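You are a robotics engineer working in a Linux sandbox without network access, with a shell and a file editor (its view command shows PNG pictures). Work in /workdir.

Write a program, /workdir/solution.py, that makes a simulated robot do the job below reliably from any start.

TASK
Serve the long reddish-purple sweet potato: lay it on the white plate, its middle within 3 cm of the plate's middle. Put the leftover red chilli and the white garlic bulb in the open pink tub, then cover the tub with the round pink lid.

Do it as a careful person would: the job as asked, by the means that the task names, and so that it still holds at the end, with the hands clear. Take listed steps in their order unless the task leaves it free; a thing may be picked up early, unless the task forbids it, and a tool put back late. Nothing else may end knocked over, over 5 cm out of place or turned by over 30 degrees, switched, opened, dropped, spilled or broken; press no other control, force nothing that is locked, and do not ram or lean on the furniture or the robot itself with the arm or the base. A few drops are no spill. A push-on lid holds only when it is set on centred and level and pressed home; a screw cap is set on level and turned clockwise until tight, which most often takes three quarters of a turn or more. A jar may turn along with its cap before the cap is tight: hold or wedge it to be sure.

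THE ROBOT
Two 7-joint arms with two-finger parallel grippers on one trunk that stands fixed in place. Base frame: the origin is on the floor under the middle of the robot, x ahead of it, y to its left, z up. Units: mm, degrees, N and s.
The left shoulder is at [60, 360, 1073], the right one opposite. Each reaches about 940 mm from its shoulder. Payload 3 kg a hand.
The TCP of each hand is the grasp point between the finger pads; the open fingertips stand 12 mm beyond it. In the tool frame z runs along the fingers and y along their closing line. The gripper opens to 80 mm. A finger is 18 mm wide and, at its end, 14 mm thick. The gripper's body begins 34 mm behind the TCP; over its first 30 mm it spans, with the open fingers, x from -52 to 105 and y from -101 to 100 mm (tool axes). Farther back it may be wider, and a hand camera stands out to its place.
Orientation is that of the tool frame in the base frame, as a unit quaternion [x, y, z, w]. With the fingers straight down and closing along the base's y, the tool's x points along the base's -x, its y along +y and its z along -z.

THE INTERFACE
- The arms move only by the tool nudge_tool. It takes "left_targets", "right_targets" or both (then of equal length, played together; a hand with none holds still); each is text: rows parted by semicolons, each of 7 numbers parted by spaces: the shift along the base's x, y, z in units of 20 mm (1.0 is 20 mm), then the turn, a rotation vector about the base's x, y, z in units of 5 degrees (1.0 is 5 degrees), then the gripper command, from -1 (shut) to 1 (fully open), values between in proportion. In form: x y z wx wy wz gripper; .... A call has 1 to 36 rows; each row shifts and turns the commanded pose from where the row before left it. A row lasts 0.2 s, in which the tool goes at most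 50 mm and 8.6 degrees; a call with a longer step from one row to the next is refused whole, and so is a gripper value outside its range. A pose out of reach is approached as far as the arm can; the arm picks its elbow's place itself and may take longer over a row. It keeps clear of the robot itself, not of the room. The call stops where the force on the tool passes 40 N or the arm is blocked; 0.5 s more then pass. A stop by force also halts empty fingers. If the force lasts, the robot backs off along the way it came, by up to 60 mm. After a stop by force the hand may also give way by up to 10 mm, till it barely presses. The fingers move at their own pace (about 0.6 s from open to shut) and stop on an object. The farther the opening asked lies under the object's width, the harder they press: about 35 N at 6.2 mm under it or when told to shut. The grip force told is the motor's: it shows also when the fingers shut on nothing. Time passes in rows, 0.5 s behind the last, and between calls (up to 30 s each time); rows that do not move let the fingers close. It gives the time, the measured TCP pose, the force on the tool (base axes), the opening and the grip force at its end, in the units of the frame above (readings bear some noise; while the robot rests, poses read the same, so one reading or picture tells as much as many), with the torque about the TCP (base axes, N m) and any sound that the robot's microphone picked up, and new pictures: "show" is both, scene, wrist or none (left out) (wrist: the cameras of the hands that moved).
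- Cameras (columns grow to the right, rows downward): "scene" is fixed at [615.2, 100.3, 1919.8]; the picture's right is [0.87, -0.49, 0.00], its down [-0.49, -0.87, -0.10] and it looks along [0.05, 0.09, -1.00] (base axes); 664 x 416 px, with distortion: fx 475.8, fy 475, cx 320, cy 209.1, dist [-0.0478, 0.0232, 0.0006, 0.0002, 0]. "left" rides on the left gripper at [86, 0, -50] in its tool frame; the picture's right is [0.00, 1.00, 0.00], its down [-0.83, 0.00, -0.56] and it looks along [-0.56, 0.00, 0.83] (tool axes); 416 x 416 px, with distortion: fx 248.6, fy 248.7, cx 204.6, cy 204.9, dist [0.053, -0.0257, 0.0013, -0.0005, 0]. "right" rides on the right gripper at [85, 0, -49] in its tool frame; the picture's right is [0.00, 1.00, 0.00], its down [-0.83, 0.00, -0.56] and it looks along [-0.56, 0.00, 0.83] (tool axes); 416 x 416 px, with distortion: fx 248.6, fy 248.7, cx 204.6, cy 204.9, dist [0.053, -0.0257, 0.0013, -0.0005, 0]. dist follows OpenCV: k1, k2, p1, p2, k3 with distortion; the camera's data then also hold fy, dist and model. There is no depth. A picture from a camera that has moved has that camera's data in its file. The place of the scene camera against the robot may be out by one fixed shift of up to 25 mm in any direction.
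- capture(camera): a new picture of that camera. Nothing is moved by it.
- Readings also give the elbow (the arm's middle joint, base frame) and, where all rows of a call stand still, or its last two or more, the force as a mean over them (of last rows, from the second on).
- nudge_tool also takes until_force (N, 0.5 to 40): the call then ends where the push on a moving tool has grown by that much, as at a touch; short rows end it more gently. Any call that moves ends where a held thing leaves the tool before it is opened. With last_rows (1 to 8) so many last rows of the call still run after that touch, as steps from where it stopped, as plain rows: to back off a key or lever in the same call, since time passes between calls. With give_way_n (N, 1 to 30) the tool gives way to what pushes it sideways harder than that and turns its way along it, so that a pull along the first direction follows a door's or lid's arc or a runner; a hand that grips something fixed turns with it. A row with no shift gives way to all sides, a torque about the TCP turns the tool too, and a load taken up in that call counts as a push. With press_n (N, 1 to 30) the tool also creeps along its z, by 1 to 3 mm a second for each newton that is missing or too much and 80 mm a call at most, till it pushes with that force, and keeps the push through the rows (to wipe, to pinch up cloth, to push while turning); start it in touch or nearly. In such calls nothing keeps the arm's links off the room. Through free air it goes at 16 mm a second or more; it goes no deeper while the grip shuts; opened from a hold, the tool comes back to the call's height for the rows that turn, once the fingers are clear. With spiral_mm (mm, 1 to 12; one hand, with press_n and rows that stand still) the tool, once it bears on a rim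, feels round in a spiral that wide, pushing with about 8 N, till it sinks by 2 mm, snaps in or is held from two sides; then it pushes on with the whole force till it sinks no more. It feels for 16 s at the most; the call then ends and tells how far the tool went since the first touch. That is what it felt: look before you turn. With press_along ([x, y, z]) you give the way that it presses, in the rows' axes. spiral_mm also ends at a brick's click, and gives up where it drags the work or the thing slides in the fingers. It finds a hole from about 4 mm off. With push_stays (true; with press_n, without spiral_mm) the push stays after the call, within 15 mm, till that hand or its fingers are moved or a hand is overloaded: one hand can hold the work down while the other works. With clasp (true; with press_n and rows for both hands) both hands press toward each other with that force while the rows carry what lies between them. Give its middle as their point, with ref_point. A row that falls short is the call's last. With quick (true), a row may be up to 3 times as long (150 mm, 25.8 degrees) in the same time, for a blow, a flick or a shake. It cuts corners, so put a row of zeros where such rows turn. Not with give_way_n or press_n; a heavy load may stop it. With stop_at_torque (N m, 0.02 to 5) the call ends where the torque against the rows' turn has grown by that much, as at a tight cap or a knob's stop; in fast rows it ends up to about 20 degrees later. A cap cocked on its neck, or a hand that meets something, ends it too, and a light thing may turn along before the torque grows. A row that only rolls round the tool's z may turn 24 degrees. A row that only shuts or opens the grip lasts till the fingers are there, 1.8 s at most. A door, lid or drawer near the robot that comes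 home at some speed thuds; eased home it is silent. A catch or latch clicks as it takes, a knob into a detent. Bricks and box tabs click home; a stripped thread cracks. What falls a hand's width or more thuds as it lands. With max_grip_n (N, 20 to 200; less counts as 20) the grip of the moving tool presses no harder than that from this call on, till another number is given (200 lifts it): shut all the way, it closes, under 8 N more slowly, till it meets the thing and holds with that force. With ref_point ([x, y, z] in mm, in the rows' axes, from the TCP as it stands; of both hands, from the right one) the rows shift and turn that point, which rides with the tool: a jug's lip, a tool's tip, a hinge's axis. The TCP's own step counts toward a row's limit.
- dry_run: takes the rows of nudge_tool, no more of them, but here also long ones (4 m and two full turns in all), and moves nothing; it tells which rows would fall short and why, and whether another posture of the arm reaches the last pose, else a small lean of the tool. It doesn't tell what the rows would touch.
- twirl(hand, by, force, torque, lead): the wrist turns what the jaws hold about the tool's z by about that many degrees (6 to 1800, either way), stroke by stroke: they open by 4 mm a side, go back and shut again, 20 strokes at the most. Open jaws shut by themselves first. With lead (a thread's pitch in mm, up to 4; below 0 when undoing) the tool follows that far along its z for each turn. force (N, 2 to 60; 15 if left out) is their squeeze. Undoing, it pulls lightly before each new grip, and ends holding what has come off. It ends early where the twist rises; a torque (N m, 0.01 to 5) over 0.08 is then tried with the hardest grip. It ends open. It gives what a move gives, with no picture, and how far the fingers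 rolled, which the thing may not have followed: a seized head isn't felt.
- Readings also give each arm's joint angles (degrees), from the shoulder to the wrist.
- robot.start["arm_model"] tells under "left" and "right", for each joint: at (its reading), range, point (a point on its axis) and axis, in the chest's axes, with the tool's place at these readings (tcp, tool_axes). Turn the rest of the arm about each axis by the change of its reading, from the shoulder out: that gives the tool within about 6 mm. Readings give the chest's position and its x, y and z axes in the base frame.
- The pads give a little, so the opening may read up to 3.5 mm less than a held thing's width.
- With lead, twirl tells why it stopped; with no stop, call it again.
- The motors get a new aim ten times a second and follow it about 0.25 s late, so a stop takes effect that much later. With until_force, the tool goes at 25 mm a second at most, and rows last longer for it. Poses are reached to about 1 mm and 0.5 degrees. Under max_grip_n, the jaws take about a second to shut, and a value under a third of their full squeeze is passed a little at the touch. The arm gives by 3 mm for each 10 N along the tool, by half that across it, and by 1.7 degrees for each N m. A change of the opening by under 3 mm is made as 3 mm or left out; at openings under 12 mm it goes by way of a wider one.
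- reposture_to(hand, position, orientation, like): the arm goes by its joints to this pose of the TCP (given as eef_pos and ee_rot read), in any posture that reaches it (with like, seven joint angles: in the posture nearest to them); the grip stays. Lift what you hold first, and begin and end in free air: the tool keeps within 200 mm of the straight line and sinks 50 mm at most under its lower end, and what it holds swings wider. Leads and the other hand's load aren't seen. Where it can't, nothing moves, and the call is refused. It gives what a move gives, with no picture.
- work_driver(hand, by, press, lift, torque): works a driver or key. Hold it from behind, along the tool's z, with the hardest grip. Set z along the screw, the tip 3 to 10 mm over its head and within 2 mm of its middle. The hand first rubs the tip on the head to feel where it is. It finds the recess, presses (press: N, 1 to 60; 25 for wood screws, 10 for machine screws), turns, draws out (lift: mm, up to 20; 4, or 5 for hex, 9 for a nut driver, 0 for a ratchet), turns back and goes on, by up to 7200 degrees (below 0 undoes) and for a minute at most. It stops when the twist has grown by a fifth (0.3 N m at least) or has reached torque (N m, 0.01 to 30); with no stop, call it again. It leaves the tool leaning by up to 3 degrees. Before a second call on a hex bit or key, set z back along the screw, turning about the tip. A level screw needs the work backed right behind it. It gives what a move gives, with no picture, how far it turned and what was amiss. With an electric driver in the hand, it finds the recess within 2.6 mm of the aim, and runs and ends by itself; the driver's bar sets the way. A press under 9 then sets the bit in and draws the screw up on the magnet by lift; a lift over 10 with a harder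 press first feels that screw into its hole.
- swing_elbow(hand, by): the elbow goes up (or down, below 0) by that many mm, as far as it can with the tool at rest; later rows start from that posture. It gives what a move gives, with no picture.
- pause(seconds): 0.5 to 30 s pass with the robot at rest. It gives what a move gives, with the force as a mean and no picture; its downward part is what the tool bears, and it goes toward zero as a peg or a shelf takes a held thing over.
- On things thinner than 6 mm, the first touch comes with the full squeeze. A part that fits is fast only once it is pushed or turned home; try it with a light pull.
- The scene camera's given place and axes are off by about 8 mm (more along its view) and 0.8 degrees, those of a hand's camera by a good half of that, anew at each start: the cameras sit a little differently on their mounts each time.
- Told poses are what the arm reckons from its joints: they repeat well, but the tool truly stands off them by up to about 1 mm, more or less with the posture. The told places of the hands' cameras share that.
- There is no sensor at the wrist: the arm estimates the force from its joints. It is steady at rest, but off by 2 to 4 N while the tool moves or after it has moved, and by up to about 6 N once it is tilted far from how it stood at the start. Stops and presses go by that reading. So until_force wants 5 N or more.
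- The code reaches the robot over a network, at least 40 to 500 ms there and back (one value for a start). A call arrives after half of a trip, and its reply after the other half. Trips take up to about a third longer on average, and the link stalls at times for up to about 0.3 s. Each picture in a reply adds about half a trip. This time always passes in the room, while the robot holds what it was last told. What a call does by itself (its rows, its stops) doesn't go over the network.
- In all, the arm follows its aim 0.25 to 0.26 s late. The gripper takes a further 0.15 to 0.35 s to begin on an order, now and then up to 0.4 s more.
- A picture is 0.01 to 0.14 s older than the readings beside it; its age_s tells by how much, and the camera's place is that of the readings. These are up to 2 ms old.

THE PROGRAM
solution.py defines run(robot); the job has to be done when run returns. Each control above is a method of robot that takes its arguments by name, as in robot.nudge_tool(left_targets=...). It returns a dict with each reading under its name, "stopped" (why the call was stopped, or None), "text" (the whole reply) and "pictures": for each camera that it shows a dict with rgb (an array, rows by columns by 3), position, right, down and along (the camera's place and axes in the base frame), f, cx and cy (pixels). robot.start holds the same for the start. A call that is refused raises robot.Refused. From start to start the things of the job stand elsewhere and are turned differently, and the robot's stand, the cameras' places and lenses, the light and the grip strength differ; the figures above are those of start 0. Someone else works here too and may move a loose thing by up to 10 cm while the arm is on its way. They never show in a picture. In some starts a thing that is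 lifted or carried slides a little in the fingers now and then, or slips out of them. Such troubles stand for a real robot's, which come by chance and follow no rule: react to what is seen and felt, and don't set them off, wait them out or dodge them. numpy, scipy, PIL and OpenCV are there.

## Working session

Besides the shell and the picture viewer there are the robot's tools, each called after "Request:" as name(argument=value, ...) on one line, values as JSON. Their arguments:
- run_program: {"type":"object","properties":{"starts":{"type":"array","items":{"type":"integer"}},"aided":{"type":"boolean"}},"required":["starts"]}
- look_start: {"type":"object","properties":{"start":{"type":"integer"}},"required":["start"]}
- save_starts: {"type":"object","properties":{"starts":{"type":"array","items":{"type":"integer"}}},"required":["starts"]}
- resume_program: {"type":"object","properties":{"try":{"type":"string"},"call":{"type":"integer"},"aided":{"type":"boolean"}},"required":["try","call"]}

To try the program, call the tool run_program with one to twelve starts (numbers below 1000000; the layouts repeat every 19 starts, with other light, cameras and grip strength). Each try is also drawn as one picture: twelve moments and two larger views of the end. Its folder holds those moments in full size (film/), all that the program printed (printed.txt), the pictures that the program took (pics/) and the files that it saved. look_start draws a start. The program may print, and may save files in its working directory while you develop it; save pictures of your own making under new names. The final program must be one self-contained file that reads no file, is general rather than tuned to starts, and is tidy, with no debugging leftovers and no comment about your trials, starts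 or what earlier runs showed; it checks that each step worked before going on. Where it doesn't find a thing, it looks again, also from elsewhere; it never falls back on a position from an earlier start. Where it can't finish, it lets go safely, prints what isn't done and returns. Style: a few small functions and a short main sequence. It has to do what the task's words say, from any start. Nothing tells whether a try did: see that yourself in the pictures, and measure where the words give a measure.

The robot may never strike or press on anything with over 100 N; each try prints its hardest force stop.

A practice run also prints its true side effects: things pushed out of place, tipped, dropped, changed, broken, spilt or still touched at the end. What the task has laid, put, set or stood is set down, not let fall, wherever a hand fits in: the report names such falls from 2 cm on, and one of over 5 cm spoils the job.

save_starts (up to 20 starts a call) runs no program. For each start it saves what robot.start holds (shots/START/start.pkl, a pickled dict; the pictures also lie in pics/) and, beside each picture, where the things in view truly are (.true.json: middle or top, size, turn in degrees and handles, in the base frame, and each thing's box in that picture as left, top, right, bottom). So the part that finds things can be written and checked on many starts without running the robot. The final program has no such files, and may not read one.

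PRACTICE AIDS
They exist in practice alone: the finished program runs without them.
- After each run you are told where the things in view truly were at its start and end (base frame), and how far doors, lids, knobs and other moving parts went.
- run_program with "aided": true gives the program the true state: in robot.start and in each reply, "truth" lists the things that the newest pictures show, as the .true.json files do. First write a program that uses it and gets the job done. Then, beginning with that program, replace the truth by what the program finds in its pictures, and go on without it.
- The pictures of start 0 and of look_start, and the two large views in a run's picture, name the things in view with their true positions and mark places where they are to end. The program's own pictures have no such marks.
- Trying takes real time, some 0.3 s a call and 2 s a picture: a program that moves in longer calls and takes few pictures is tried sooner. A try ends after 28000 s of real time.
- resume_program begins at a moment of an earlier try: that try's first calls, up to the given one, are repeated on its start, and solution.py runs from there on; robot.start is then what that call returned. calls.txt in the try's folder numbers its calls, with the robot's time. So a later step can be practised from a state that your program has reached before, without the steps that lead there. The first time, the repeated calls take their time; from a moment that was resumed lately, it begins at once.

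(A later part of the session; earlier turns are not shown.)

View /workdir/v/w.png

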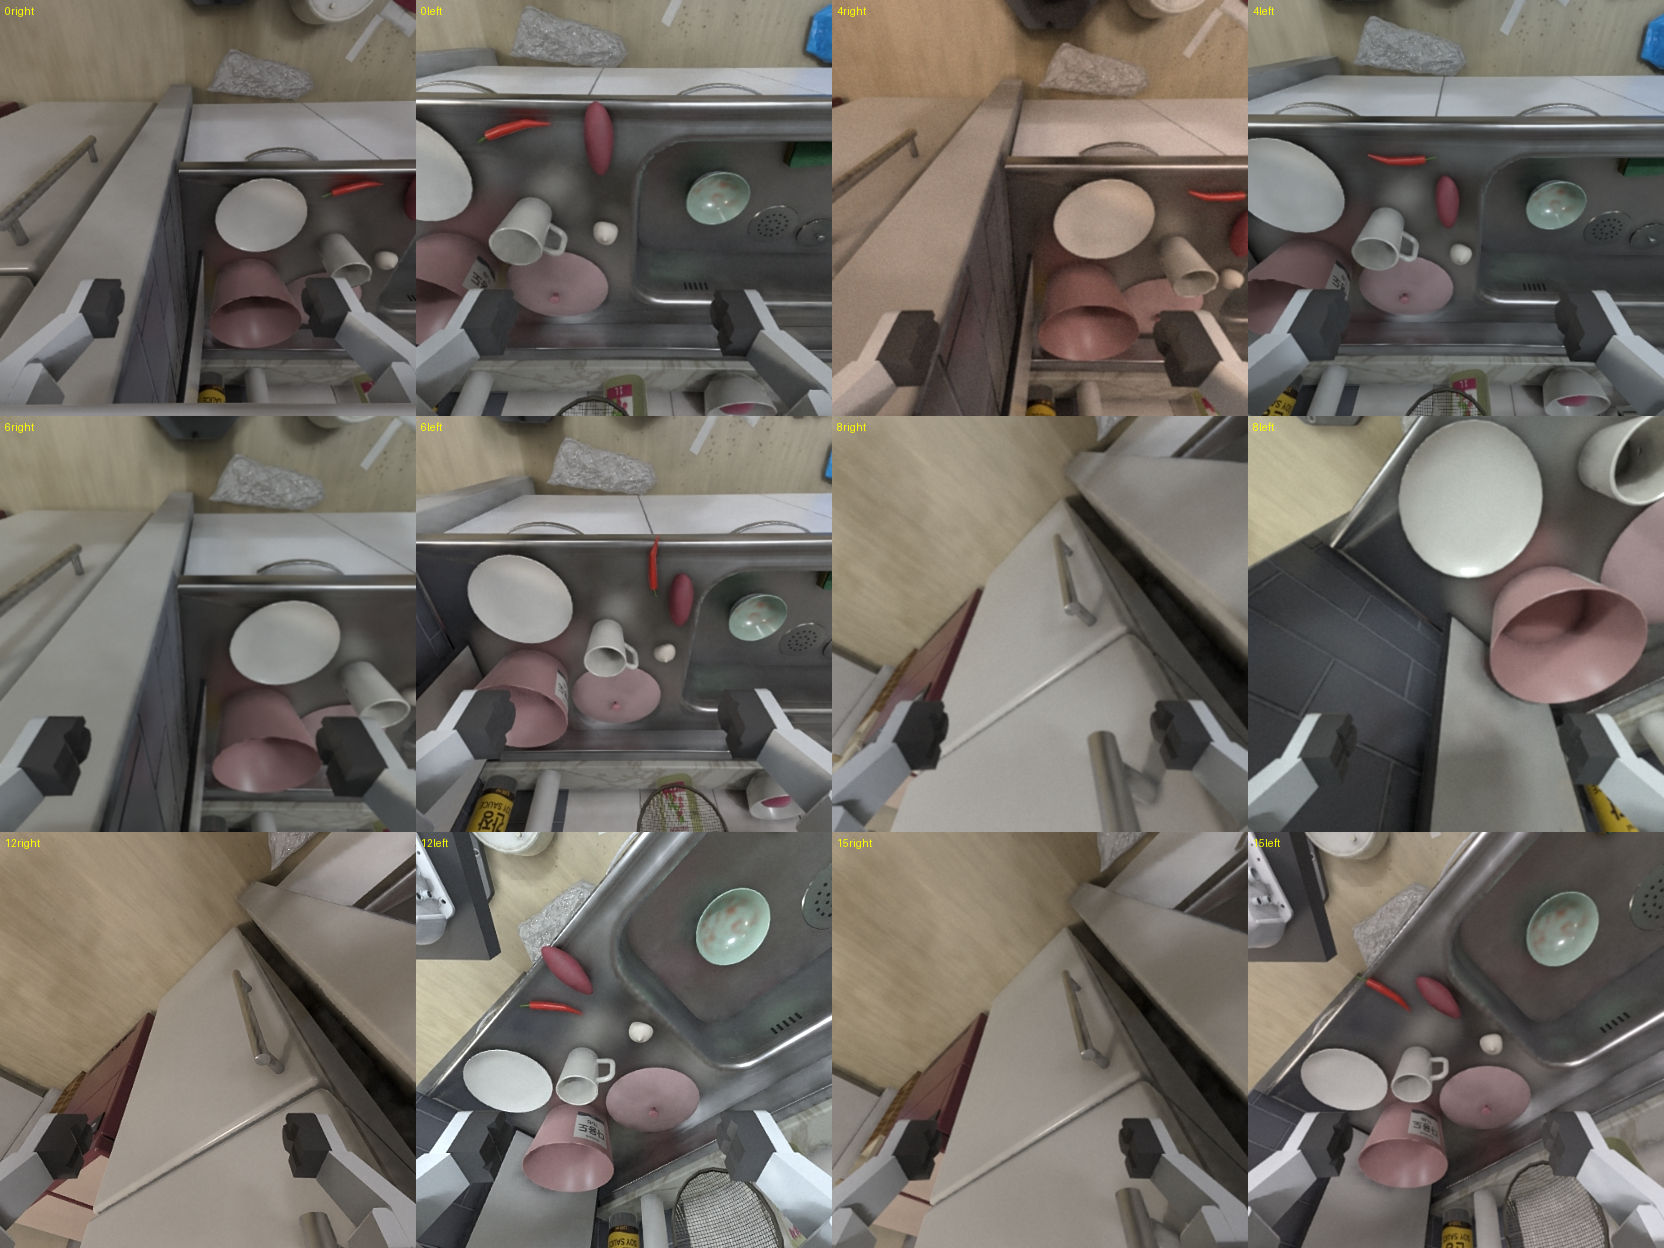

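```bash
cd /workdir; cat > lib.py <<'E'
import pickle,json,numpy as np,cv2
from PIL import Image
from scipy.spatial.transform import Rotation as Rot
np.set_printoptions(precision=1,suppress=True,linewidth=200)
def start(i): return pickle.load(open(f'/workdir/shots/{i}/start.pkl','rb'))
def truth(i):
    T={}
    for c in ('scene','left','right'):
        for t in json.load(open(f'/workdir/shots/{i}/pics/000_{c}.true.json'))['things']: T[t['name']]=t
    return T
def loadpic(p):
    d=json.load(open(p[:-4]+'.json')); d={k:(np.array(v) if isinstance(v,list) else v) for k,v in d.items()}
    d['rgb']=np.array(Image.open(p).convert('RGB')); return d
def KR(p):
    return np.array([[p['f'],0,p['cx']],[0,p.get('fy',p['f']),p['cy']],[0,0,1.]]),np.array([p['right'],p['down'],p['along']]),np.array(p.get('dist',np.zeros(5)),float)
def proj(p,X):
    K,R,d=KR(p); Y=(np.asarray(X,float).reshape(-1,3)-p['position'])@R.T
    return cv2.projectPoints(Y,np.zeros(3),np.zeros(3),K,d)[0].reshape(-1,2)
def rays(p,uv):
    K,R,d=KR(p); n=cv2.undistortPoints(np.asarray(uv,float).reshape(-1,1,2),K,d).reshape(-1,2)
    v=np.c_[n,np.ones(len(n))]@R; return v/np.linalg.norm(v,axis=1,keepdims=True)
def onz(p,uv,z):
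    v=rays(p,uv); return p['position']+v*((z-p['position'][2])/v[:,2])[:,None]
def room(i):
    "R,t: base = R@room+t with room = start 0 frame"
    T=truth(i)['washing tub']; R=Rot.from_euler('z',T['yaw']+90,degrees=True).as_matrix()
    return R,np.array(T['centre'])-R@np.array([880,55,923.])
def tri(obs):
    A=np.zeros((3,3));b=np.zeros(3);L=[]
    for p,uv,(R,t) in obs:
        v=R.T@rays(p,[uv])[0]; o=R.T@(p['position']-t); M=np.eye(3)-np.outer(v,v); A+=M;b+=M@o;L.append((M,o))
    X=np.linalg.solve(A,b); return X,[round(float(np.linalg.norm(M@(X-o))),1) for M,o in L]
E
python3 -c "
from lib import *
def sc(i,uv): return (start(i)['pictures']['scene'],uv,room(i))
print('handle left end',tri([sc(12,(219,25)),sc(11,(831-664,845-832)),sc(4,(106,888-832)),sc(6,(50,52)),sc(3,(720-664,478-416)),sc(1,(843-664,40)),sc(13,(806-664,39))]))
print('handle right end',tri([sc(12,(399,22)),sc(11,(1042-664,847-832)),sc(0,(566,83)),sc(10,(525,897-832)),sc(18,(470,1335-1248))]))
print('board near top',tri([sc(12,(526,148)),sc(11,(1187-664,990-832)),sc(0,(503,332)),sc(14,(514,531-416)),sc(2,(534,545-416)),sc(13,(1117-664,70))]))
print('board near bottom',tri([sc(12,(429,190)),sc(11,(1085-664,1033-832)),sc(0,(418,283)),sc(14,(413,612-416)),sc(2,(429,609-416)),sc(13,(1050-664,150))]))
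print('counter corner',tri([sc(12,(452,294)),sc(11,(1109-664,1137-832)),sc(0,(336,349)),sc(14,(441,717-416)),sc(2,(447,713-416)),sc(13,(1097-664,216))]))
print('open door?',tri([sc(12,(94,126)),sc(13,(731-664,183)),sc(1,(754-664,184)),sc(8,(99,752-416)),sc(4,(58,1073-832))]))
for i in (0,2,14,12):
  p=start(i)['pictures']['scene']; R,t=room(i)
  print(i,t, R.T@(np.array([60,360,1073])-t))
for i in range(19):
  R,t=room(i); print(i,'shoulder in room',R.T@(np.array([60,360,1073])-t), 'L',R.T@(np.array(start(i)['left_eef_pos'])-t),'R',R.T@(np.array(start(i)['right_eef_pos'])-t), [ (R.T@(np.array(truth(i)[n]['centre'])-t))[:2].round() for n in ('sweet potato','chilli','garlic','plate')])
"
```

```text
handle left end (array([ 811.3,  272.9, 1596.5]), [6.0, 10.0, 7.5, 2.7, 14.6, 11.6, 4.7])
handle right end (array([ 786.4,  116.1, 1646.8]), [5.1, 12.4, 7.1, 8.5, 8.7])
board near top (array([ 747. ,  -81.3, 1362. ]), [8.4, 12.3, 9.8, 4.3, 0.8, 11.0])
board near bottom (array([ 738.4,  -24.5, 1031.9]), [3.3, 14.2, 12.7, 8.8, 2.2, 5.6])
counter corner (array([ 547.2,  -63.2, 1014.9]), [10.0, 18.1, 9.4, 8.7, 0.6, 15.5])
open door? (array([ 729.1,  379. , 1582.2]), [10.4, 3.7, 5.3, 14.5, 4.7])
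0 [0. 0. 0.] [  60.  360. 1073.]
2 [0. 0. 0.] [  60.  360. 1073.]
14 [-100.  100.    0.] [ 160.  260. 1073.]
12 [-0.4 -0.1  0. ] [ 297.3  212.  1073. ]
0 shoulder in room [  60.  360. 1073.] L [ 549.2  410.  1202.8] R [ 406.9  -55.7 1257.8] [array([593., 379.]), array([579., 252.]), array([780., 385.]), array([651.,  63.])]
1 shoulder in room [  60.  360. 1073.] L [ 478.3  418.6 1260.3] R [ 402.9  -77.1 1197.3] [array([636., 387.]), array([589., 257.]), array([783., 396.]), array([660.,  80.])]
2 shoulder in room [  60.  360. 1073.] L [ 437.9  365.7 1262.6] R [ 409.5  -30.7 1299.8] [array([685., 401.]), array([593., 244.]), array([825., 403.]), array([660.,  80.])]
3 shoulder in room [  60.  360. 1073.] L [ 467.1  327.3 1207.8] R [ 408.6  -41.  1248.8] [array([642., 400.]), array([610., 280.]), array([825., 403.]), array([639.,  69.])]
4 shoulder in room [ 160.  360. 1073.] L [ 500.6  384.8 1228.7] R [ 432.3  -50.2 1237.9] [array([685., 374.]), array([602., 288.]), array([824., 403.]), array([660.,  80.])]
5 shoulder in room [ 110.  360. 1073.] L [ 461.   405.1 1225.3] R [ 454.9  -65.3 1227.7] [array([667., 403.]), array([623., 319.]), array([824., 403.]), array([660.,  80.])]
6 shoulder in room [ 160.  260. 1073.] L [ 484.5  274.4 1259.2] R [ 434.7  -67.3 1198.1] [array([652., 397.]), array([582., 338.]), array([793., 377.]), array([660.,  80.])]
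7 shoulder in room [  60.  360. 1073.] L [ 542.9  383.4 1254.8] R [ 484.7  -21.2 1244. ] [array([704., 386.]), array([621., 251.]), array([824., 403.]), array([660.,  80.])]
8 shoulder in room [ 346.8  212.  1073. ] L [ 656.1   50.1 1213. ] R [ 430.1 -301.2 1290.2] [array([701., 399.]), array([627., 308.]), array([824., 404.]), array([660.,  80.])]
9 shoulder in room [  60.  360. 1073.] L [ 442.2  354.2 1268.6] R [ 405.3  -65.8 1235.7] [array([667., 402.]), array([583., 314.]), array([780., 383.]), array([660.,  80.])]
10 shoulder in room [ 160.  360. 1073.] L [ 578.1  409.8 1271.4] R [ 635.8   -7.9 1224. ] [array([689., 395.]), array([602., 288.]), array([824., 403.]), array([660.,  80.])]
11 shoulder in room [ 160.  260. 1073.] L [ 451.2  317.  1253.5] R [ 436.2  -99.5 1304.2] [array([652., 382.]), array([621., 250.]), array([755., 395.]), array([660.,  80.])]
12 shoulder in room [ 297.3  212.  1073. ] L [ 600.2  502.7 1256.3] R [ 373.8 -309.9 1260. ] [array([587., 393.]), array([617., 312.]), array([770., 394.]), array([660.,  80.])]
13 shoulder in room [ 110.  360. 1073.] L [ 504.   355.8 1279.6] R [ 456.1  -56.9 1250.6] [array([625., 384.]), array([632., 260.]), array([773., 382.]), array([660.,  80.])]
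14 shoulder in room [ 160.  260. 1073.] L [ 479.2  339.9 1296.7] R [ 435.4 -115.5 1212.7] [array([713., 397.]), array([622., 309.]), array([825., 403.]), array([660.,  80.])]
15 shoulder in room [ 297.3  212.  1073. ] L [ 600.7  502.  1264.5] R [ 380.4 -302.  1276.3] [array([667., 402.]), array([599., 334.]), array([825., 403.]), array([660.,  80.])]
16 shoulder in room [ 160.  360. 1073.] L [ 541.2  361.4 1237.1] R [ 434.   -37.  1219.7] [array([703., 385.]), array([640., 267.]), array([825., 403.]), array([660.,  80.])]
17 shoulder in room [ 110.  360. 1073.] L [ 582.9  443.3 1258.1] R [ 459.8  -21.2 1267.1] [array([637., 374.]), array([598., 226.]), array([766., 372.]), array([660.,  80.])]
18 shoulder in room [  60.  360. 1073.] L [ 495.3  427.4 1205.3] R [ 400.3  -90.8 1251.5] [array([684., 389.]), array([610., 294.]), array([824., 403.]), array([660.,  80.])]
```

```bash
cd /workdir; cat > base.py <<'E'
import numpy as np, cv2, pickle
from scipy.spatial.transform import Rotation as Rot
np.set_printoptions(precision=1,suppress=True,linewidth=200)
DOWN=Rot.from_quat([0,1,0,0])
def ori(yaw=0,pitch=0,spin=0):
    "fingers lean by pitch toward heading yaw; spin about the fingers' axis (about up)"
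    return Rot.from_euler('z',yaw,degrees=True)*Rot.from_euler('y',-pitch,degrees=True)*Rot.from_euler('z',spin,degrees=True)*DOWN
class Arm:
    def __init__(s,robot,hand):
        s.r=robot;s.h=hand;s.last=robot.start;s.g=s.last[hand+'_opening']/40-1;s.g=min(1,s.g+0.01);s.sync()
    def sync(s):
        s.p=np.array(s.last[s.h+'_eef_pos']);s.R=Rot.from_quat(s.last[s.h+'_ee_rot'])
    def rows(s,way,step=35,turn=7):
        p,R=s.p,s.R;out=[]
        for q,Q in way:
            q=np.array(q,float);w=(Q*R.inv()).as_rotvec(degrees=True)
            n=int(max(1,np.ceil(np.linalg.norm(q-p)/step),np.ceil(np.linalg.norm(w)/turn)))
            out+=[list((q-p)/n/20)+list(w/n/5)+[s.g]]*n;p,R=q,Q
        return out
    def txt(s,rows): return '; '.join(' '.join(f'{v:.4f}' for v in r) for r in rows)
    def go(s,*way,step=35,turn=7,**kw):
        rows=s.rows(way,step,turn)
        for i in range(0,len(rows),36):
            k=dict(kw)
            if i+36<len(rows):k.pop('show',None)
            s.last=s.r.nudge_tool(**{s.h+'_targets':s.txt(rows[i:i+36])},**k)
            if s.last['stopped']: print('STOPPED',s.last['stopped']);break
        s.sync()
        print('at',s.p,'err',s.p-way[-1][0],round(np.degrees((s.R*way[-1][1].inv()).magnitude()),1),'F',s.last[s.h+'_contact_force'],'q',s.last[s.h+'_joint angles'],'el',s.last[s.h+'_elbow'],'op',s.last[s.h+'_opening'])
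        return s.last
    def grip(s,mm,**kw):
        s.g=mm/40-1
        s.last=s.r.nudge_tool(**{s.h+'_targets':s.txt([[0]*6+[s.g]]*3)},**kw)
        print('grip',s.last[s.h+'_opening'],s.last[s.h+'_grasp_force'],s.last[s.h+'_contact_force']);return s.last
    def dry(s,*way):
        return s.r.dry_run(**{s.h+'_targets':s.txt(s.rows(way,4000,170))})
E
cat base.py > solution.py; cat >> solution.py <<'E'
def run(robot):
    L=Arm(robot,'left');R=Arm(robot,'right')
    r=R.go(([300,-250,1250],DOWN));print(r['text'])
    for p,o in (([450,420,1250],ori(0,35)),([450,150,1250],ori(0,35)),([450,150,1400],ori(0,56)),([450,500,1400],ori(0,56)),([500,500,1100],ori(-25,35)),([500,100,1080],ori(0,35)),([620,260,1080],ori(0,0)),([620,100,1100],ori(0,0)),([700,130,1150],ori(0,0))):
        L.go((p,o),show='wrist')
    print(L.dry(([880,55,1000],ori(-20,0)))['text'])
    print(L.dry(([880,55,1000],ori(-20,30)))['text'])
    print(L.dry(([960,265,900],ori(-6,45))))
    print(robot.capture(camera='scene').keys())
E
```

```text
(no output)
```

Request:
run_program(starts=[0], aided=true)

```text
start 0: the program ran to its end; ended at 24 s after 14 calls; force stops 0; side effects: none; picture: runs/002_start0/film.png
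truly, at the start (base frame, mm): sweet potato middle [593.0, 379.0, 880.0], turned 1.0 degrees; plate middle [651.0, 63.0, 871.0], turned -97.0 degrees; chilli middle [579.0, 252.0, 867.0], turned 104.0 degrees; washing tub middle [880.0, 55.0, 923.0], turned -90.0 degrees; garlic middle [780.0, 385.0, 882.0], turned 17.0 degrees; tub lid middle [960.0, 265.0, 882.0], turned -90.0 degrees; sieve middle [927.0, 375.0, 1182.0], turned -90.0 degrees; mug middle [750.0, 263.0, 910.0], turned 60.0 degrees
truly, at the end (base frame, mm): sweet potato middle [593.0, 379.0, 880.0], turned 1.0 degrees; plate middle [651.0, 63.0, 871.0], turned -97.0 degrees; chilli middle [579.0, 252.0, 867.0], turned 104.0 degrees; washing tub middle [880.0, 55.0, 923.0], turned -90.0 degrees; garlic middle [780.0, 385.0, 882.0], turned 17.0 degrees; tub lid middle [960.0, 265.0, 882.0], turned -90.0 degrees; mug middle [750.0, 263.0, 910.0], turned 60.0 degrees; chopping board middle [925.0, -91.0, 1090.0], turned 180.0 degrees; sieve middle [927.0, 375.0, 1182.0], turned -90.0 degrees; fridge freezer door middle [608.0, -568.0, 1265.0], turned to 0.0 degrees (shut 0.0, open 112.0)
truly, parts that move: fridge freezer door turns from 0 (shut) to 112 (open) degrees: 0 at the start, 0 to 0 on the way, 0 at the end
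] op 79.9
at [ 499.5  100.1 1080.1] err [-0.5  0.1  0.1] 0.5 F [-0.6, 0.9, -0.7] q [-10.8, -23.4, 43.5, 146.9, -9.7, 21.4, 42.7] el [0.9, 291.0, 1386.9] op 79.9
at [ 620.   259.  1080.3] err [ 0.  -1.   0.3] 0.5 F [-1.3, 1.1, -0.3] q [-11.3, 3.4, 21.8, 113.3, -1.0, 63.3, 10.7] el [159.1, 349.0, 1384.1] op 79.9
at [ 620.5  101.4 1099.5] err [ 0.5  1.4 -0.5] 0.4 F [-0.7, 0.1, 0.4] q [-0.4, 12.4, 27.5, 99.9, -5.8, 69.4, 28.8] el [199.2, 322.9, 1366.0] op 79.9
at [ 699.6  130.  1149. ] err [-0.4  0.  -1. ] 0.4 F [0.8, 0.5, -0.8] q [1.2, 24.9, 24.8, 75.0, -10.5, 82.4, 25.6] el [260.2, 321.1, 1328.1] op 79.9
left hand would fall short: row 1 (row 1: the arm is stretched; short by 124.0 mm and 10.0 degrees; no clear posture reaches the last pose from here)
every row is in reach
{'stopped': None, 'text': 'every row is in reach', 'every row is in reach': '', 'truth': [{'name': 'sweet potato', 'centre': [593.0, 379.0, 880.0], 'size': [115.0, 46.0, 42.0], 'yaw': 1.0, 'tilt': 10, 'foot_top_z': [849.0, 911.0]}, {'name': 'plate', 'centre': [651.0, 63.0, 871.0], 'size': [200.0, 190.0, 21.0], 'yaw': -97.0, 'tilt': 0, 'foot_top_z': [860.0, 881.0]}, {'name': 'chilli', 'centre': [579.0, 252.0, 867.0], 'size': [105.0, 18.0, 15.0], 'yaw': 104.0, 'tilt': 0, 'foot_top_z': [860.0, 875.0]}, {'name': 'washing tub', 'centre': [880.0, 55.0, 923.0], 'size': [216.0, 205.0, 126.0], 'yaw': -90.0, 'tilt': 0, 'foot_top_z': [860.0, 986.0]}, {'name': 'garlic', 'centre': [780.0, 385.0, 882.0], 'size': [52.0, 50.0, 46.0], 'yaw': 17.0, 'tilt': 14, 'foot_top_z': [851.0, 912.0]}, {'name': 'tub lid', 'centre': [960.0, 265.0, 882.0], 'size': [240.0, 240.0, 44.0], 'yaw': -90.0, 'tilt': 0, 'foot_top_z': [860.0, 904.0], 'handles': [[960.0, 265.0, 900.0]]}, {'name': 'mug', 'centre': [750.0, 263.0, 910.0], 'size': [119.0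, 80.0, 100.0], 'yaw': 60.0, 'tilt': 0, 'foot_top_z': [860.0, 960.0], 'handles': [[777.0, 309.0, 917.0]]}, {'name': 'chopping board', 'centre': [925.0, -91.0, 1090.0], 'size': [330.0, 460.0, 12.0], 'yaw': 180.0, 'tilt': 85, 'foot_top_z': [860.0, 1319.0]}, {'name': 'sieve', 'centre': [927.0, 375.0, 1182.0], 'size': [151.0, 31.0, 171.0], 'yaw': -90.0, 'tilt': 8, 'foot_top_z': [1095.0, 1269.0]}, {'name': 'fridge freezer door', 'centre': [608.0, -568.0, 1265.0], 'handles': [[530.0, -340.0, 1324.0]], 'moves': 'turns', 'axis': [0.0, 0.0, 1.0], 'pivot': [600.0, -833.0, 1265.0], 'now': 0.0, 'shut_open': [0.0, 112.0]}], 'pictures': {}}
dict_keys(['stopped', 'text', 'taken', 'truth', 'pictures'])
```

```bash
cd /workdir; cat > mont.py <<'E'
import sys,glob,os
from PIL import Image, ImageDraw
def mont(files,out,cols=3,scale=1.0):
    ims=[Image.open(f).convert('RGB') for f in files]
    ims=[im.resize((int(im.width*scale),int(im.height*scale)),Image.LANCZOS) for im in ims]
    w=max(i.width for i in ims);h=max(i.height for i in ims)
    W=Image.new('RGB',(w*cols,h*((len(ims)+cols-1)//cols)))
    for k,(f,im) in enumerate(zip(files,ims)):
        ImageDraw.Draw(im).text((4,4),os.path.basename(f),fill=(255,255,0));W.paste(im,(w*(k%cols),h*(k//cols)))
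    W.save(out)
if __name__=='__main__': mont(sys.argv[4:],sys.argv[1],int(sys.argv[2]),float(sys.argv[3]))
E
ls runs/002_start0 runs/002_start0/pics; head -30 runs/002_start0/printed.txt | cut -c1-220; python3 mont.py v/m.png 3 1.0 $(ls runs/002_start0/pics/*left.png | grep -v 000_)
```

```text
runs/002_start0:
calls.txt
film
film.png
pics
printed.txt
solution.py

runs/002_start0/pics:
000_left.json
000_left.png
000_right.json
000_right.png
000_scene.json
000_scene.png
002_left.json
002_left.png
003_left.json
003_left.png
005_left.json
005_left.png
006_left.json
006_left.png
008_left.json
008_left.png
009_left.json
009_left.png
011_left.json
011_left.png
012_left.json
012_left.png
013_left.json
013_left.png
018_scene.json
018_scene.png
at [ 300.1 -250.5 1249.2] err [ 0.1 -0.5 -0.8] 0.1 F [-0.3, 0.5, 0.3] q [29.5, -52.0, -2.8, 135.7, -2.1, 96.1, 27.5] el [-110.9, -460.8, 1333.0] op 79.9
time: 2.0
left_eef_pos: [549.5, 410.3, 1202.6]
left_ee_rot: [0.0, 1.0, 0.0, 0.0]
left_contact_force: [0.5, 0.5, -0.8]
left_ft_torque: [-0.08, -0.01, -0.04]
left_opening: 79.9
left_grasp_force: 0.0
left_joint angles: [-5.5, -12.7, -0.3, 113.3, -0.1, 79.4, -5.8]
left_elbow: [71.0, 362.0, 1399.0]
right_eef_pos: [300.1, -250.5, 1249.2]
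right_ee_rot: [0.0, 1.0, 0.001, 0.0]
right_contact_force: [-0.3, 0.5, 0.3]
right_ft_torque: [0.04, -0.05, 0.11]
right_opening: 79.9
right_grasp_force: 0.1
right_joint angles: [29.5, -52.0, -2.8, 135.7, -2.1, 96.1, 27.5]
right_elbow: [-110.9, -460.8, 1333.0]
right joints allow a turn about the tool's z of: [180.0, -320.0]
chest position: [0.1, 0.1, 1072.8]
chest axes: [[1.0, 0.0, -0.0002], [0.0, 1.0, -0.0001], [0.0002, 0.0001, 1.0]]
at [ 449.8  420.3 1250. ] err [-0.2  0.3  0. ] 0.2 F [0.0, 0.1, -2.3] q [-5.6, -49.8, -3.9, 147.5, 3.0, 47.4, -10.5] el [-128.0, 347.1, 1340.0] op 79.9
at [ 450.2  149.7 1249.5] err [ 0.2 -0.3 -0.5] 0.4 F [1.6, 1.1, -1.8] q [-2.4, -43.8, 28.2, 139.0, 7.1, 48.6, 21.6] el [-104.0, 314.1, 1352.1] op 79.9
at [ 449.9  150.2 1400.1] err [-0.1  0.2  0.1] 0.3 F [3.6, -0.2, -2.6] q [-6.7, -49.1, 27.2, 130.1, 3.3, 41.4, 20.7] el [-125.0, 299.8, 1335.0] op 79.9
at [ 450.2  499.3 1401.1] err [ 0.2 -0.7  1.1] 0.3 F [0.9, -1.3, -2.5] q [0.8, -50.8, -16.3, 134.8, 1.1, 39.9, -16.9] el [-134.9, 386.0, 1333.8] op 79.9
at [ 499.8  500.8 1099.1] err [-0.2  0.8 -0.9] 0.4 F [1.5, -1.5, -2.0] q [20.2, -35.2, -42.5, 150.7, 3.9, 31.5, -49.5] el [-45.1, 458.0, 1366.0] op 79.9
at [ 499.5  100.1 1080.1] err [-0.5  0.1  0.1] 0.5 F [-0.6, 0.9, -0.7] q [-10.8, -23.4, 43.5, 146.9, -9.7, 21.4, 42.7] el [0.9, 291.0, 1386.9] op 79.9
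at [ 620.   259.  1080.3] err [ 0.  -1.   0.3] 0.5 F [-1.3, 1.1, -0.3] q [-11.3, 3.4, 21.8, 113.3, -1.0, 63.3, 10.7] el [159.1, 349.0, 1384.1] op 79.9
at [ 620.5  101.4 1099.5] err [ 0.5  1.4 -0.5] 0.4 F [-0.7, 0.1, 0.4] q [-0.4, 12.4, 27.5, 99.9, -5.8, 69.4, 28.8] el [199.2, 322.9, 1366.0] op 79.9
at [ 699.6  130.  1149. ] err [-0.4  0.  -1. ] 0.4 F [0.8, 0.5, -0.8] q [1.2, 24.9, 24.8, 75.0, -10.5, 82.4, 25.6] el [260.2, 321.1, 1328.1] op 79.9
```

View /workdir/v/m.png

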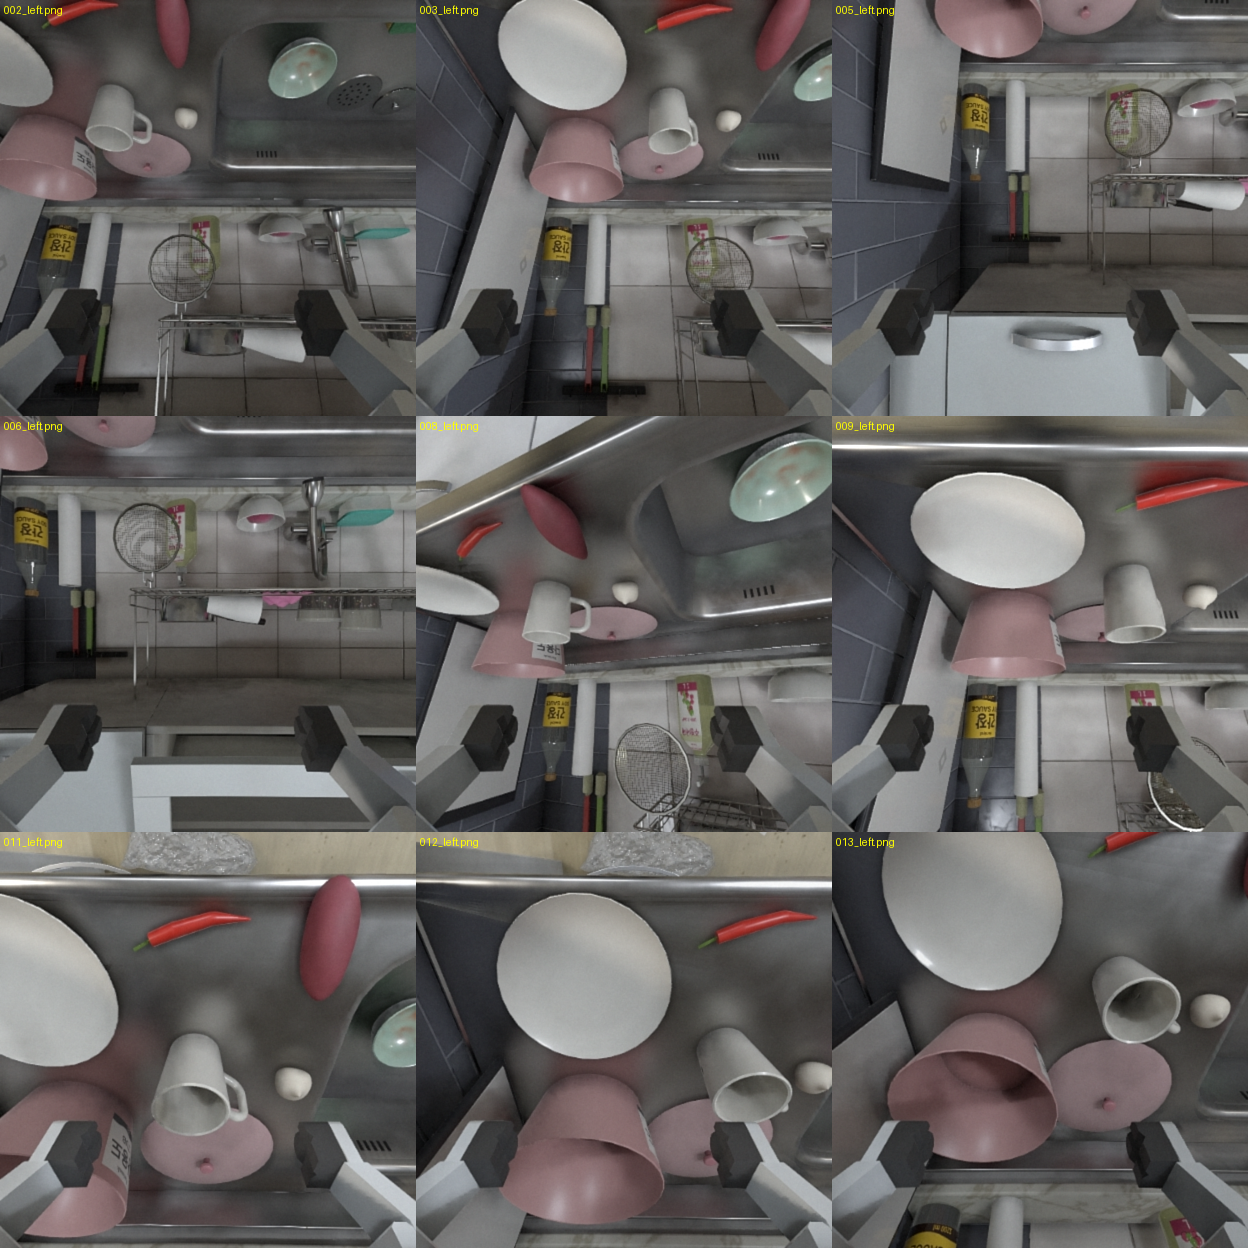

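```bash
cd /workdir; python3 -c "
from lib import *
I=(np.eye(3),np.zeros(3))
P={n:loadpic(f'runs/002_start0/pics/{n:03d}_left.png') for n in (2,3,5,6,8,9,11,12,13)}
off={2:(0,0),3:(416,0),5:(832,0),6:(0,416),8:(416,416),9:(832,416),11:(0,832),12:(416,832),13:(832,832)}
def o(n,u,v): return (P[n],(u-off[n][0],v-off[n][1]),I)
print('rack corner',tri([o(2,160,318),o(3,677,318),o(5,1092,180),o(6,131,591)]))
print('cab door corner',tri([o(5,1170,318),o(6,143,729)]))
print('board near bottom',tri([o(3,515,112),o(9,934,588),o(12,505,1066),o(13,900,1000),o(8,453,622)]))
print('knob',tri([o(2,147,168),o(11,207,1166),o(13,1109,1106),o(8,614,637)]))
print('open door',onz(P[6],[(131,765-416)],1580), onz(P[5],[(1199-832,355)],1580))
print('counter edge',onz(P[11],[(100,876-832),(300,877-832),(100,890-832)],860),onz(P[12],[(430-416,873-832),(800-416,877-832)],860),onz(P[9],[(1000-832,447-416),(1000-832,425-416)],860))
print('wall foot',onz(P[3],[(434-416,3),(505-416,115)],860))
print('sink edge',onz(P[2],[(218,40),(212,150),(240,10)],860))
from PIL import Image
def crop(n,X,r,s):
    u,v=proj(P[n],X)[0]; im=Image.fromarray(P[n]['rgb']).crop((int(u-r),int(v-r),int(u+r),int(v+r))).resize((400,400),Image.BICUBIC); return im
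W=Image.new('RGB',(1600,800))
for k,(n,X,r) in enumerate([(8,(960,265,882),55),(11,(960,265,895),25),(13,(960,265,895),25),(9,(880,55,923),70),(9,(780,385,882),25),(13,(780,385,882),30),(8,(593,379,880),50),(11,(579,252,867),70)]):
    W.paste(crop(n,X,r,4).rotate(180),(400*(k%4),400*(k//4)))
W.save('v/m.png')
"
```

```text
rack corner (array([1054.4,  299.9, 1283.6]), [6.1, 3.3, 5.9, 6.9])
cab door corner (array([ 814.4,  386.6, 1557.5]), [2.0, 2.0])
board near bottom (array([765.1, -63.5, 878.9]), [2.3, 3.8, 2.7, 5.7, 5.8])
knob (array([968.2, 260.9, 898.2]), [2.1, 3.2, 0.5, 4.0])
open door [[ 747.2  385.3 1580. ]] [[ 739.7  390.1 1580. ]]
counter edge [[543.5 162.9 860. ]
 [544.5 342.9 860. ]
 [554.2 160.3 860. ]] [[542.  -82.7 860. ]
 [543.7 272.3 860. ]] [[546.7  71.1 860. ]
 [530.   73.3 860. ]]
wall foot [[ 579.1 -105.   860. ]
 [ 799.  -102.7  860. ]]
sink edge [[630.2 441.3 860. ]
 [937.4 440.5 860. ]
 [587.5 470.  860. ]]
```

View /workdir/v/m.png

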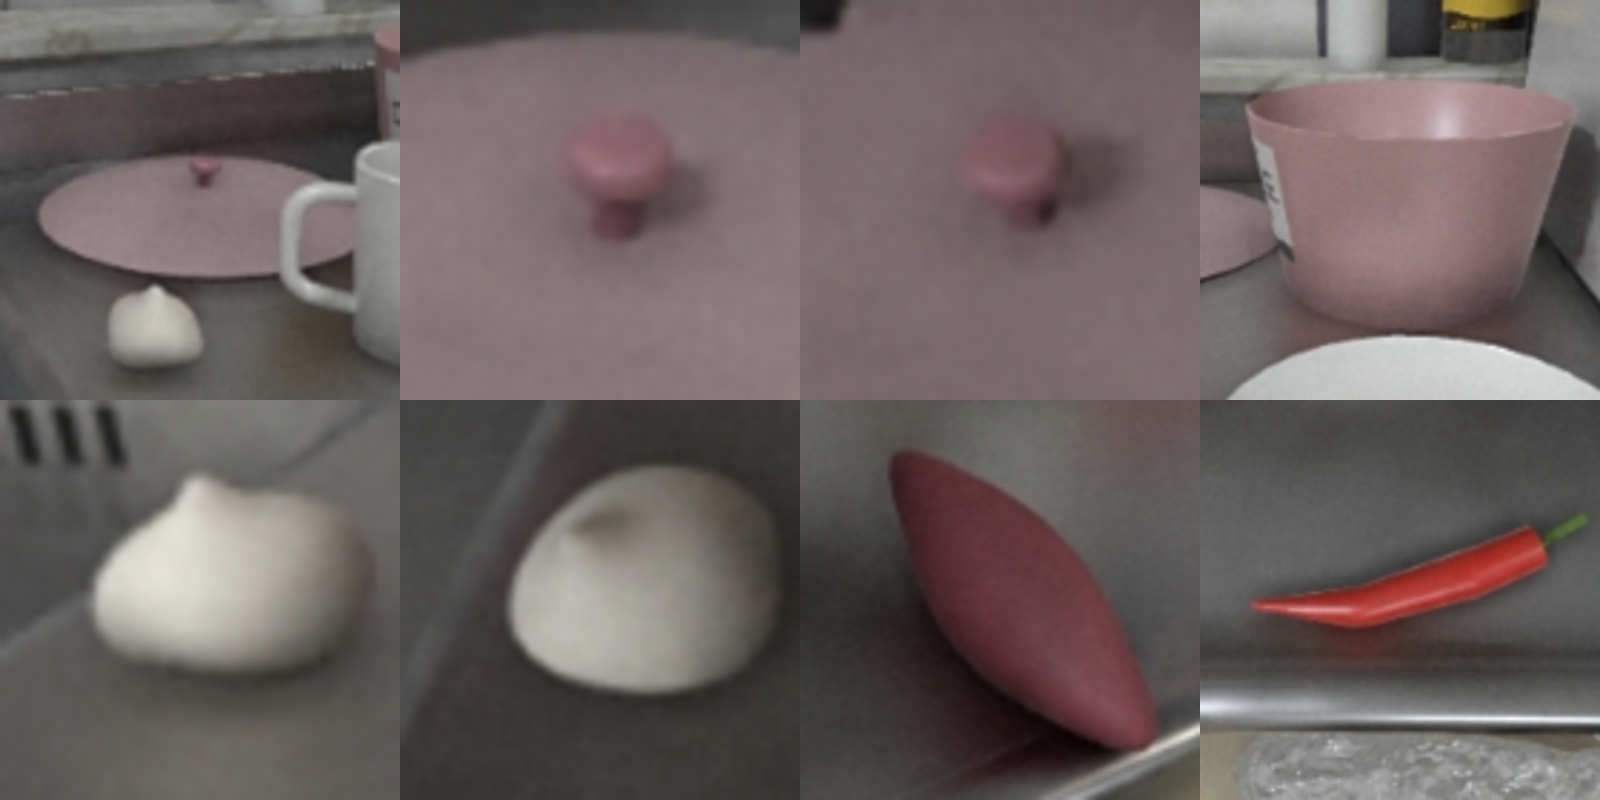

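```bash
cd /workdir; cat base.py > solution.py; cat >> solution.py <<'E'
def run(robot):
    T={t['name']:t for t in robot.start['truth']}
    C={k:np.array(v['centre']) for k,v in T.items()}
    L=Arm(robot,'left');R=Arm(robot,'right')
    R.go(([300,-250,1250],DOWN))
    def up(p,z): return np.array([p[0],p[1],z])
    p=C['sweet potato'];o=ori(0,0)
    L.go((up(p,1000),o),show='wrist');L.go((up(p,880),o),step=15);L.grip(0,max_grip_n=20,show='wrist')
    q=C['plate']
    L.go((up(p,930),o),(up(p-[30,0,0],1000),o),(up(q,1000),o),(up(q,910),o),show='wrist')
    L.go((up(q,875),o),until_force=6);L.grip(70);L.go((up(q,1020),o),show='wrist')
    p=C['chilli']+[0,12,0];o=ori(90,0)
    L.grip(40);L.go((up(p,1020),o),show='wrist');L.go((up(p,890),o),step=15);L.go((up(p,865),o),until_force=6,show='wrist')
    L.go((L.p+[0,0,2],o));L.grip(0,show='wrist')
    q=C['washing tub'];o2=ori(0,15)
    L.go((up(p,1040),o),(up(q,1040),o2),show='wrist');L.go((up(q,1000),o2));L.grip(50);L.go((up(q,1050),o2),show='wrist')
    p=C['garlic'];o=ori(-45,0)
    L.grip(80);L.go((up(p,1030),o),show='wrist');L.go((up(p,882),o),step=15);L.grip(0,show='wrist')
    L.go((up(p,1040),o),(up(q,1040),o2),show='wrist');L.go((up(q,1000),o2));L.grip(70);L.go((up(q,1050),o2),show='both')
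    L.go((up(q-[200,-150,0],1100),ori(0,10)),(up(q-[200,-150,0],1100),ori(0,10,90)),(up(q-[200,-150,0],1100),ori(0,10,180)),show='both')
    p=C['tub lid'];o=ori(-5,25,180);L.grip(50)
    L.go((up(p-[80,0,0],1000),o),(up(p-[30,0,0],950),o),show='both');L.go((up(p,902),o),step=10,show='both');L.grip(0,show='wrist')
    L.go((up(p+[-5,8,0],915),o),(up(p+[-30,12,0],930),o),(up(p+[-30,12,0],1005),o),(up(p+[-80,0,0],1045),o),step=15,show='both')
    o=ori(-20,25,180)
    L.go((up(q+[0,4,0],1045),o),step=15,show='both');L.go((up(q+[0,4,0],1005),o),until_force=6,show='wrist');L.grip(50)
    L.go((up(q+[-50,20,0],1100),o),show='both')
E
```

```text
(no output)
```

Request:
run_program(starts=[4], aided=true)

```text
start 4: the program ran to its end; ended at 85 s after 36 calls; force stops 0; side effects: veg was dropped, not set down; veg was dropped, not set down; chilli was let fall 11 cm into its place; garlic was let fall 10 cm into its place; picture: runs/003_start4/film.png
truly, at the start (base frame, mm): sweet potato middle [585.0, 374.0, 880.0], turned 1.0 degrees; plate middle [560.0, 80.0, 871.0], turned -90.0 degrees; chilli middle [502.0, 288.0, 867.0], turned -90.0 degrees; washing tub middle [780.0, 55.0, 923.0], turned -90.0 degrees; garlic middle [724.0, 403.0, 882.0], turned 1.0 degrees; tub lid middle [860.0, 265.0, 882.0], turned -90.0 degrees; mug middle [650.0, 263.0, 910.0], turned 60.0 degrees; sieve middle [826.0, 375.0, 1182.0], turned -90.0 degrees
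truly, at the end (base frame, mm): sweet potato middle [560.0, 80.0, 884.0], turned 1.0 degrees; plate middle [560.0, 80.0, 871.0], turned -90.0 degrees; chilli middle [771.0, 89.0, 872.0], turned -177.0 degrees; washing tub middle [780.0, 54.0, 923.0], turned -90.0 degrees; garlic middle [842.0, 34.0, 881.0], turned 78.0 degrees; tub lid middle [860.0, 265.0, 882.0], turned -90.0 degrees; mug middle [650.0, 263.0, 910.0], turned 60.0 degrees; sieve middle [826.0, 375.0, 1182.0], turned -91.0 degrees; chopping board middle [825.0, -91.0, 1090.0], turned 180.0 degrees; fridge freezer door middle [508.0, -568.0, 1265.0], turned to 0.0 degrees (shut 0.0, open 112.0)
truly, parts that move: right sink door turns from 0 (shut) to 95 (open) degrees: 0 at the start, 0 to 0 on the way, 0 at the end; corner cupboard door turns from 0 (shut) to 95 (open) degrees: 0 at the start, 0 to 0 on the way, 0 at the end; fridge freezer door turns from 0 (shut) to 112 (open) degrees: 0 at the start, 0 to 0 on the way, 0 at the end
1040. ] err [-0.3  0.6  0. ] 0.2 F [0.9, -0.4, 1.1] q [14.0, 38.4, 14.5, 72.0, -17.8, 57.9, 32.3] el [306.1, 277.0, 1270.9] op 15.7
at [ 780.2   55.2 1000.5] err [0.2 0.2 0.5] 0.6 F [-0.3, -0.1, 0.5] q [14.1, 40.0, 13.8, 75.4, -18.9, 52.4, 33.1] el [311.9, 276.0, 1264.1] op 15.7
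grip 49.7 0.0 [-0.5, 0.4, 0.7]
at [ 779.4   54.6 1050. ] err [-0.6 -0.4  0. ] 0.7 F [1.0, 1.1, -0.5] q [14.6, 38.5, 14.2, 70.2, -17.3, 60.0, 31.9] el [306.1, 275.2, 1270.0] op 49.7
grip 79.6 0.1 [1.1, 0.9, 0.0]
at [ 724.3  403.3 1029.4] err [ 0.3  0.3 -0.6] 0.4 F [1.2, -0.5, 1.2] q [-18.7, 23.4, 17.4, 93.9, -7.2, 63.8, -44.3] el [255.1, 400.0, 1332.0] op 79.6
at [724.7 404.4 882.8] err [0.7 1.4 0.8] 0.4 F [2.3, 1.1, -0.2] q [-18.5, 34.3, 16.5, 100.0, -12.6, 47.3, -40.9] el [298.2, 415.0, 1290.1] op 79.6
grip 47.0 20.2 [1.9, 0.4, 0.6]
at [ 780.4   54.3 1039.9] err [ 0.4 -0.7 -0.1] 0.3 F [0.7, 0.5, 0.5] q [15.3, 38.4, 12.8, 71.8, -16.6, 57.7, 31.3] el [306.0, 274.0, 1270.9] op 47.0
at [ 780.1   55.  1000.5] err [0.1 0.  0.5] 0.4 F [1.5, -0.2, 0.4] q [13.6, 40.4, 14.5, 74.7, -18.8, 53.5, 33.4] el [313.0, 277.1, 1262.0] op 47.0
grip 69.8 0.1 [1.3, 0.0, 0.9]
at [ 780.    55.5 1049.4] err [ 0.   0.5 -0.6] 0.2 F [0.9, -0.2, -1.1] q [14.0, 38.2, 14.7, 70.9, -18.0, 59.2, 32.3] el [305.1, 277.1, 1272.0] op 69.8
at [ 579.9  205.6 1099.7] err [-0.1  0.6 -0.3] 30.1 F [1.5, 0.5, -0.3] q [-96.3, -98.8, 56.8, 118.0, 87.9, 114.8, 118.7] el [164.0, 49.9, 1068.8] op 69.8
grip 49.9 0.1 [1.5, 0.5, -0.3]
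at [ 582.7  207.4 1098.1] err [-247.3  -57.6  148.1] 29.4 F [1.3, 0.4, 1.3] q [-96.6, -98.6, 57.1, 117.8, 88.0, 114.5, 118.5] el [166.2, 51.0, 1070.0] op 49.9
at [ 590.5  211.3 1093. ] err [-269.5  -53.7  191. ] 29.0 F [-0.4, 1.4, 0.7] q [-97.2, -98.4, 58.1, 117.6, 89.0, 113.4, 118.5] el [170.0, 52.1, 1070.0] op 49.9
grip 0.0 25.8 [-0.3, 1.1, 1.6]
at [ 595.4  214.6 1088.2] err [-184.6  -50.4   43.2] 28.5 F [0.2, -0.3, 0.5] q [-97.5, -98.4, 58.9, 117.6, 89.8, 112.6, 118.7] el [172.1, 53.0, 1068.9] op 0.0
at [ 597.6  212.5 1087.3] err [-182.4  153.5   42.3] 18.5 F [0.8, 0.6, -0.9] q [-95.6, -94.8, 61.2, 117.3, 87.4, 109.0, 118.6] el [163.0, 50.0, 1085.9] op 0.0
at [ 600.2  210.7 1085.4] err [-179.8  151.7   80.4] 18.5 F [1.8, -0.7, 0.6] q [-97.9, -98.7, 59.1, 116.9, 90.7, 112.6, 118.9] el [173.9, 54.0, 1066.9] op 0.0
grip 50.0 0.0 [0.7, -0.1, 0.4]
at [ 600.9  209.  1086.7] err [-129.1  134.   -13.3] 18.4 F [-0.1, 0.4, 0.6] q [-97.7, -98.4, 59.2, 116.9, 90.9, 112.3, 118.6] el [172.8, 54.0, 1068.9] op 50.0
```

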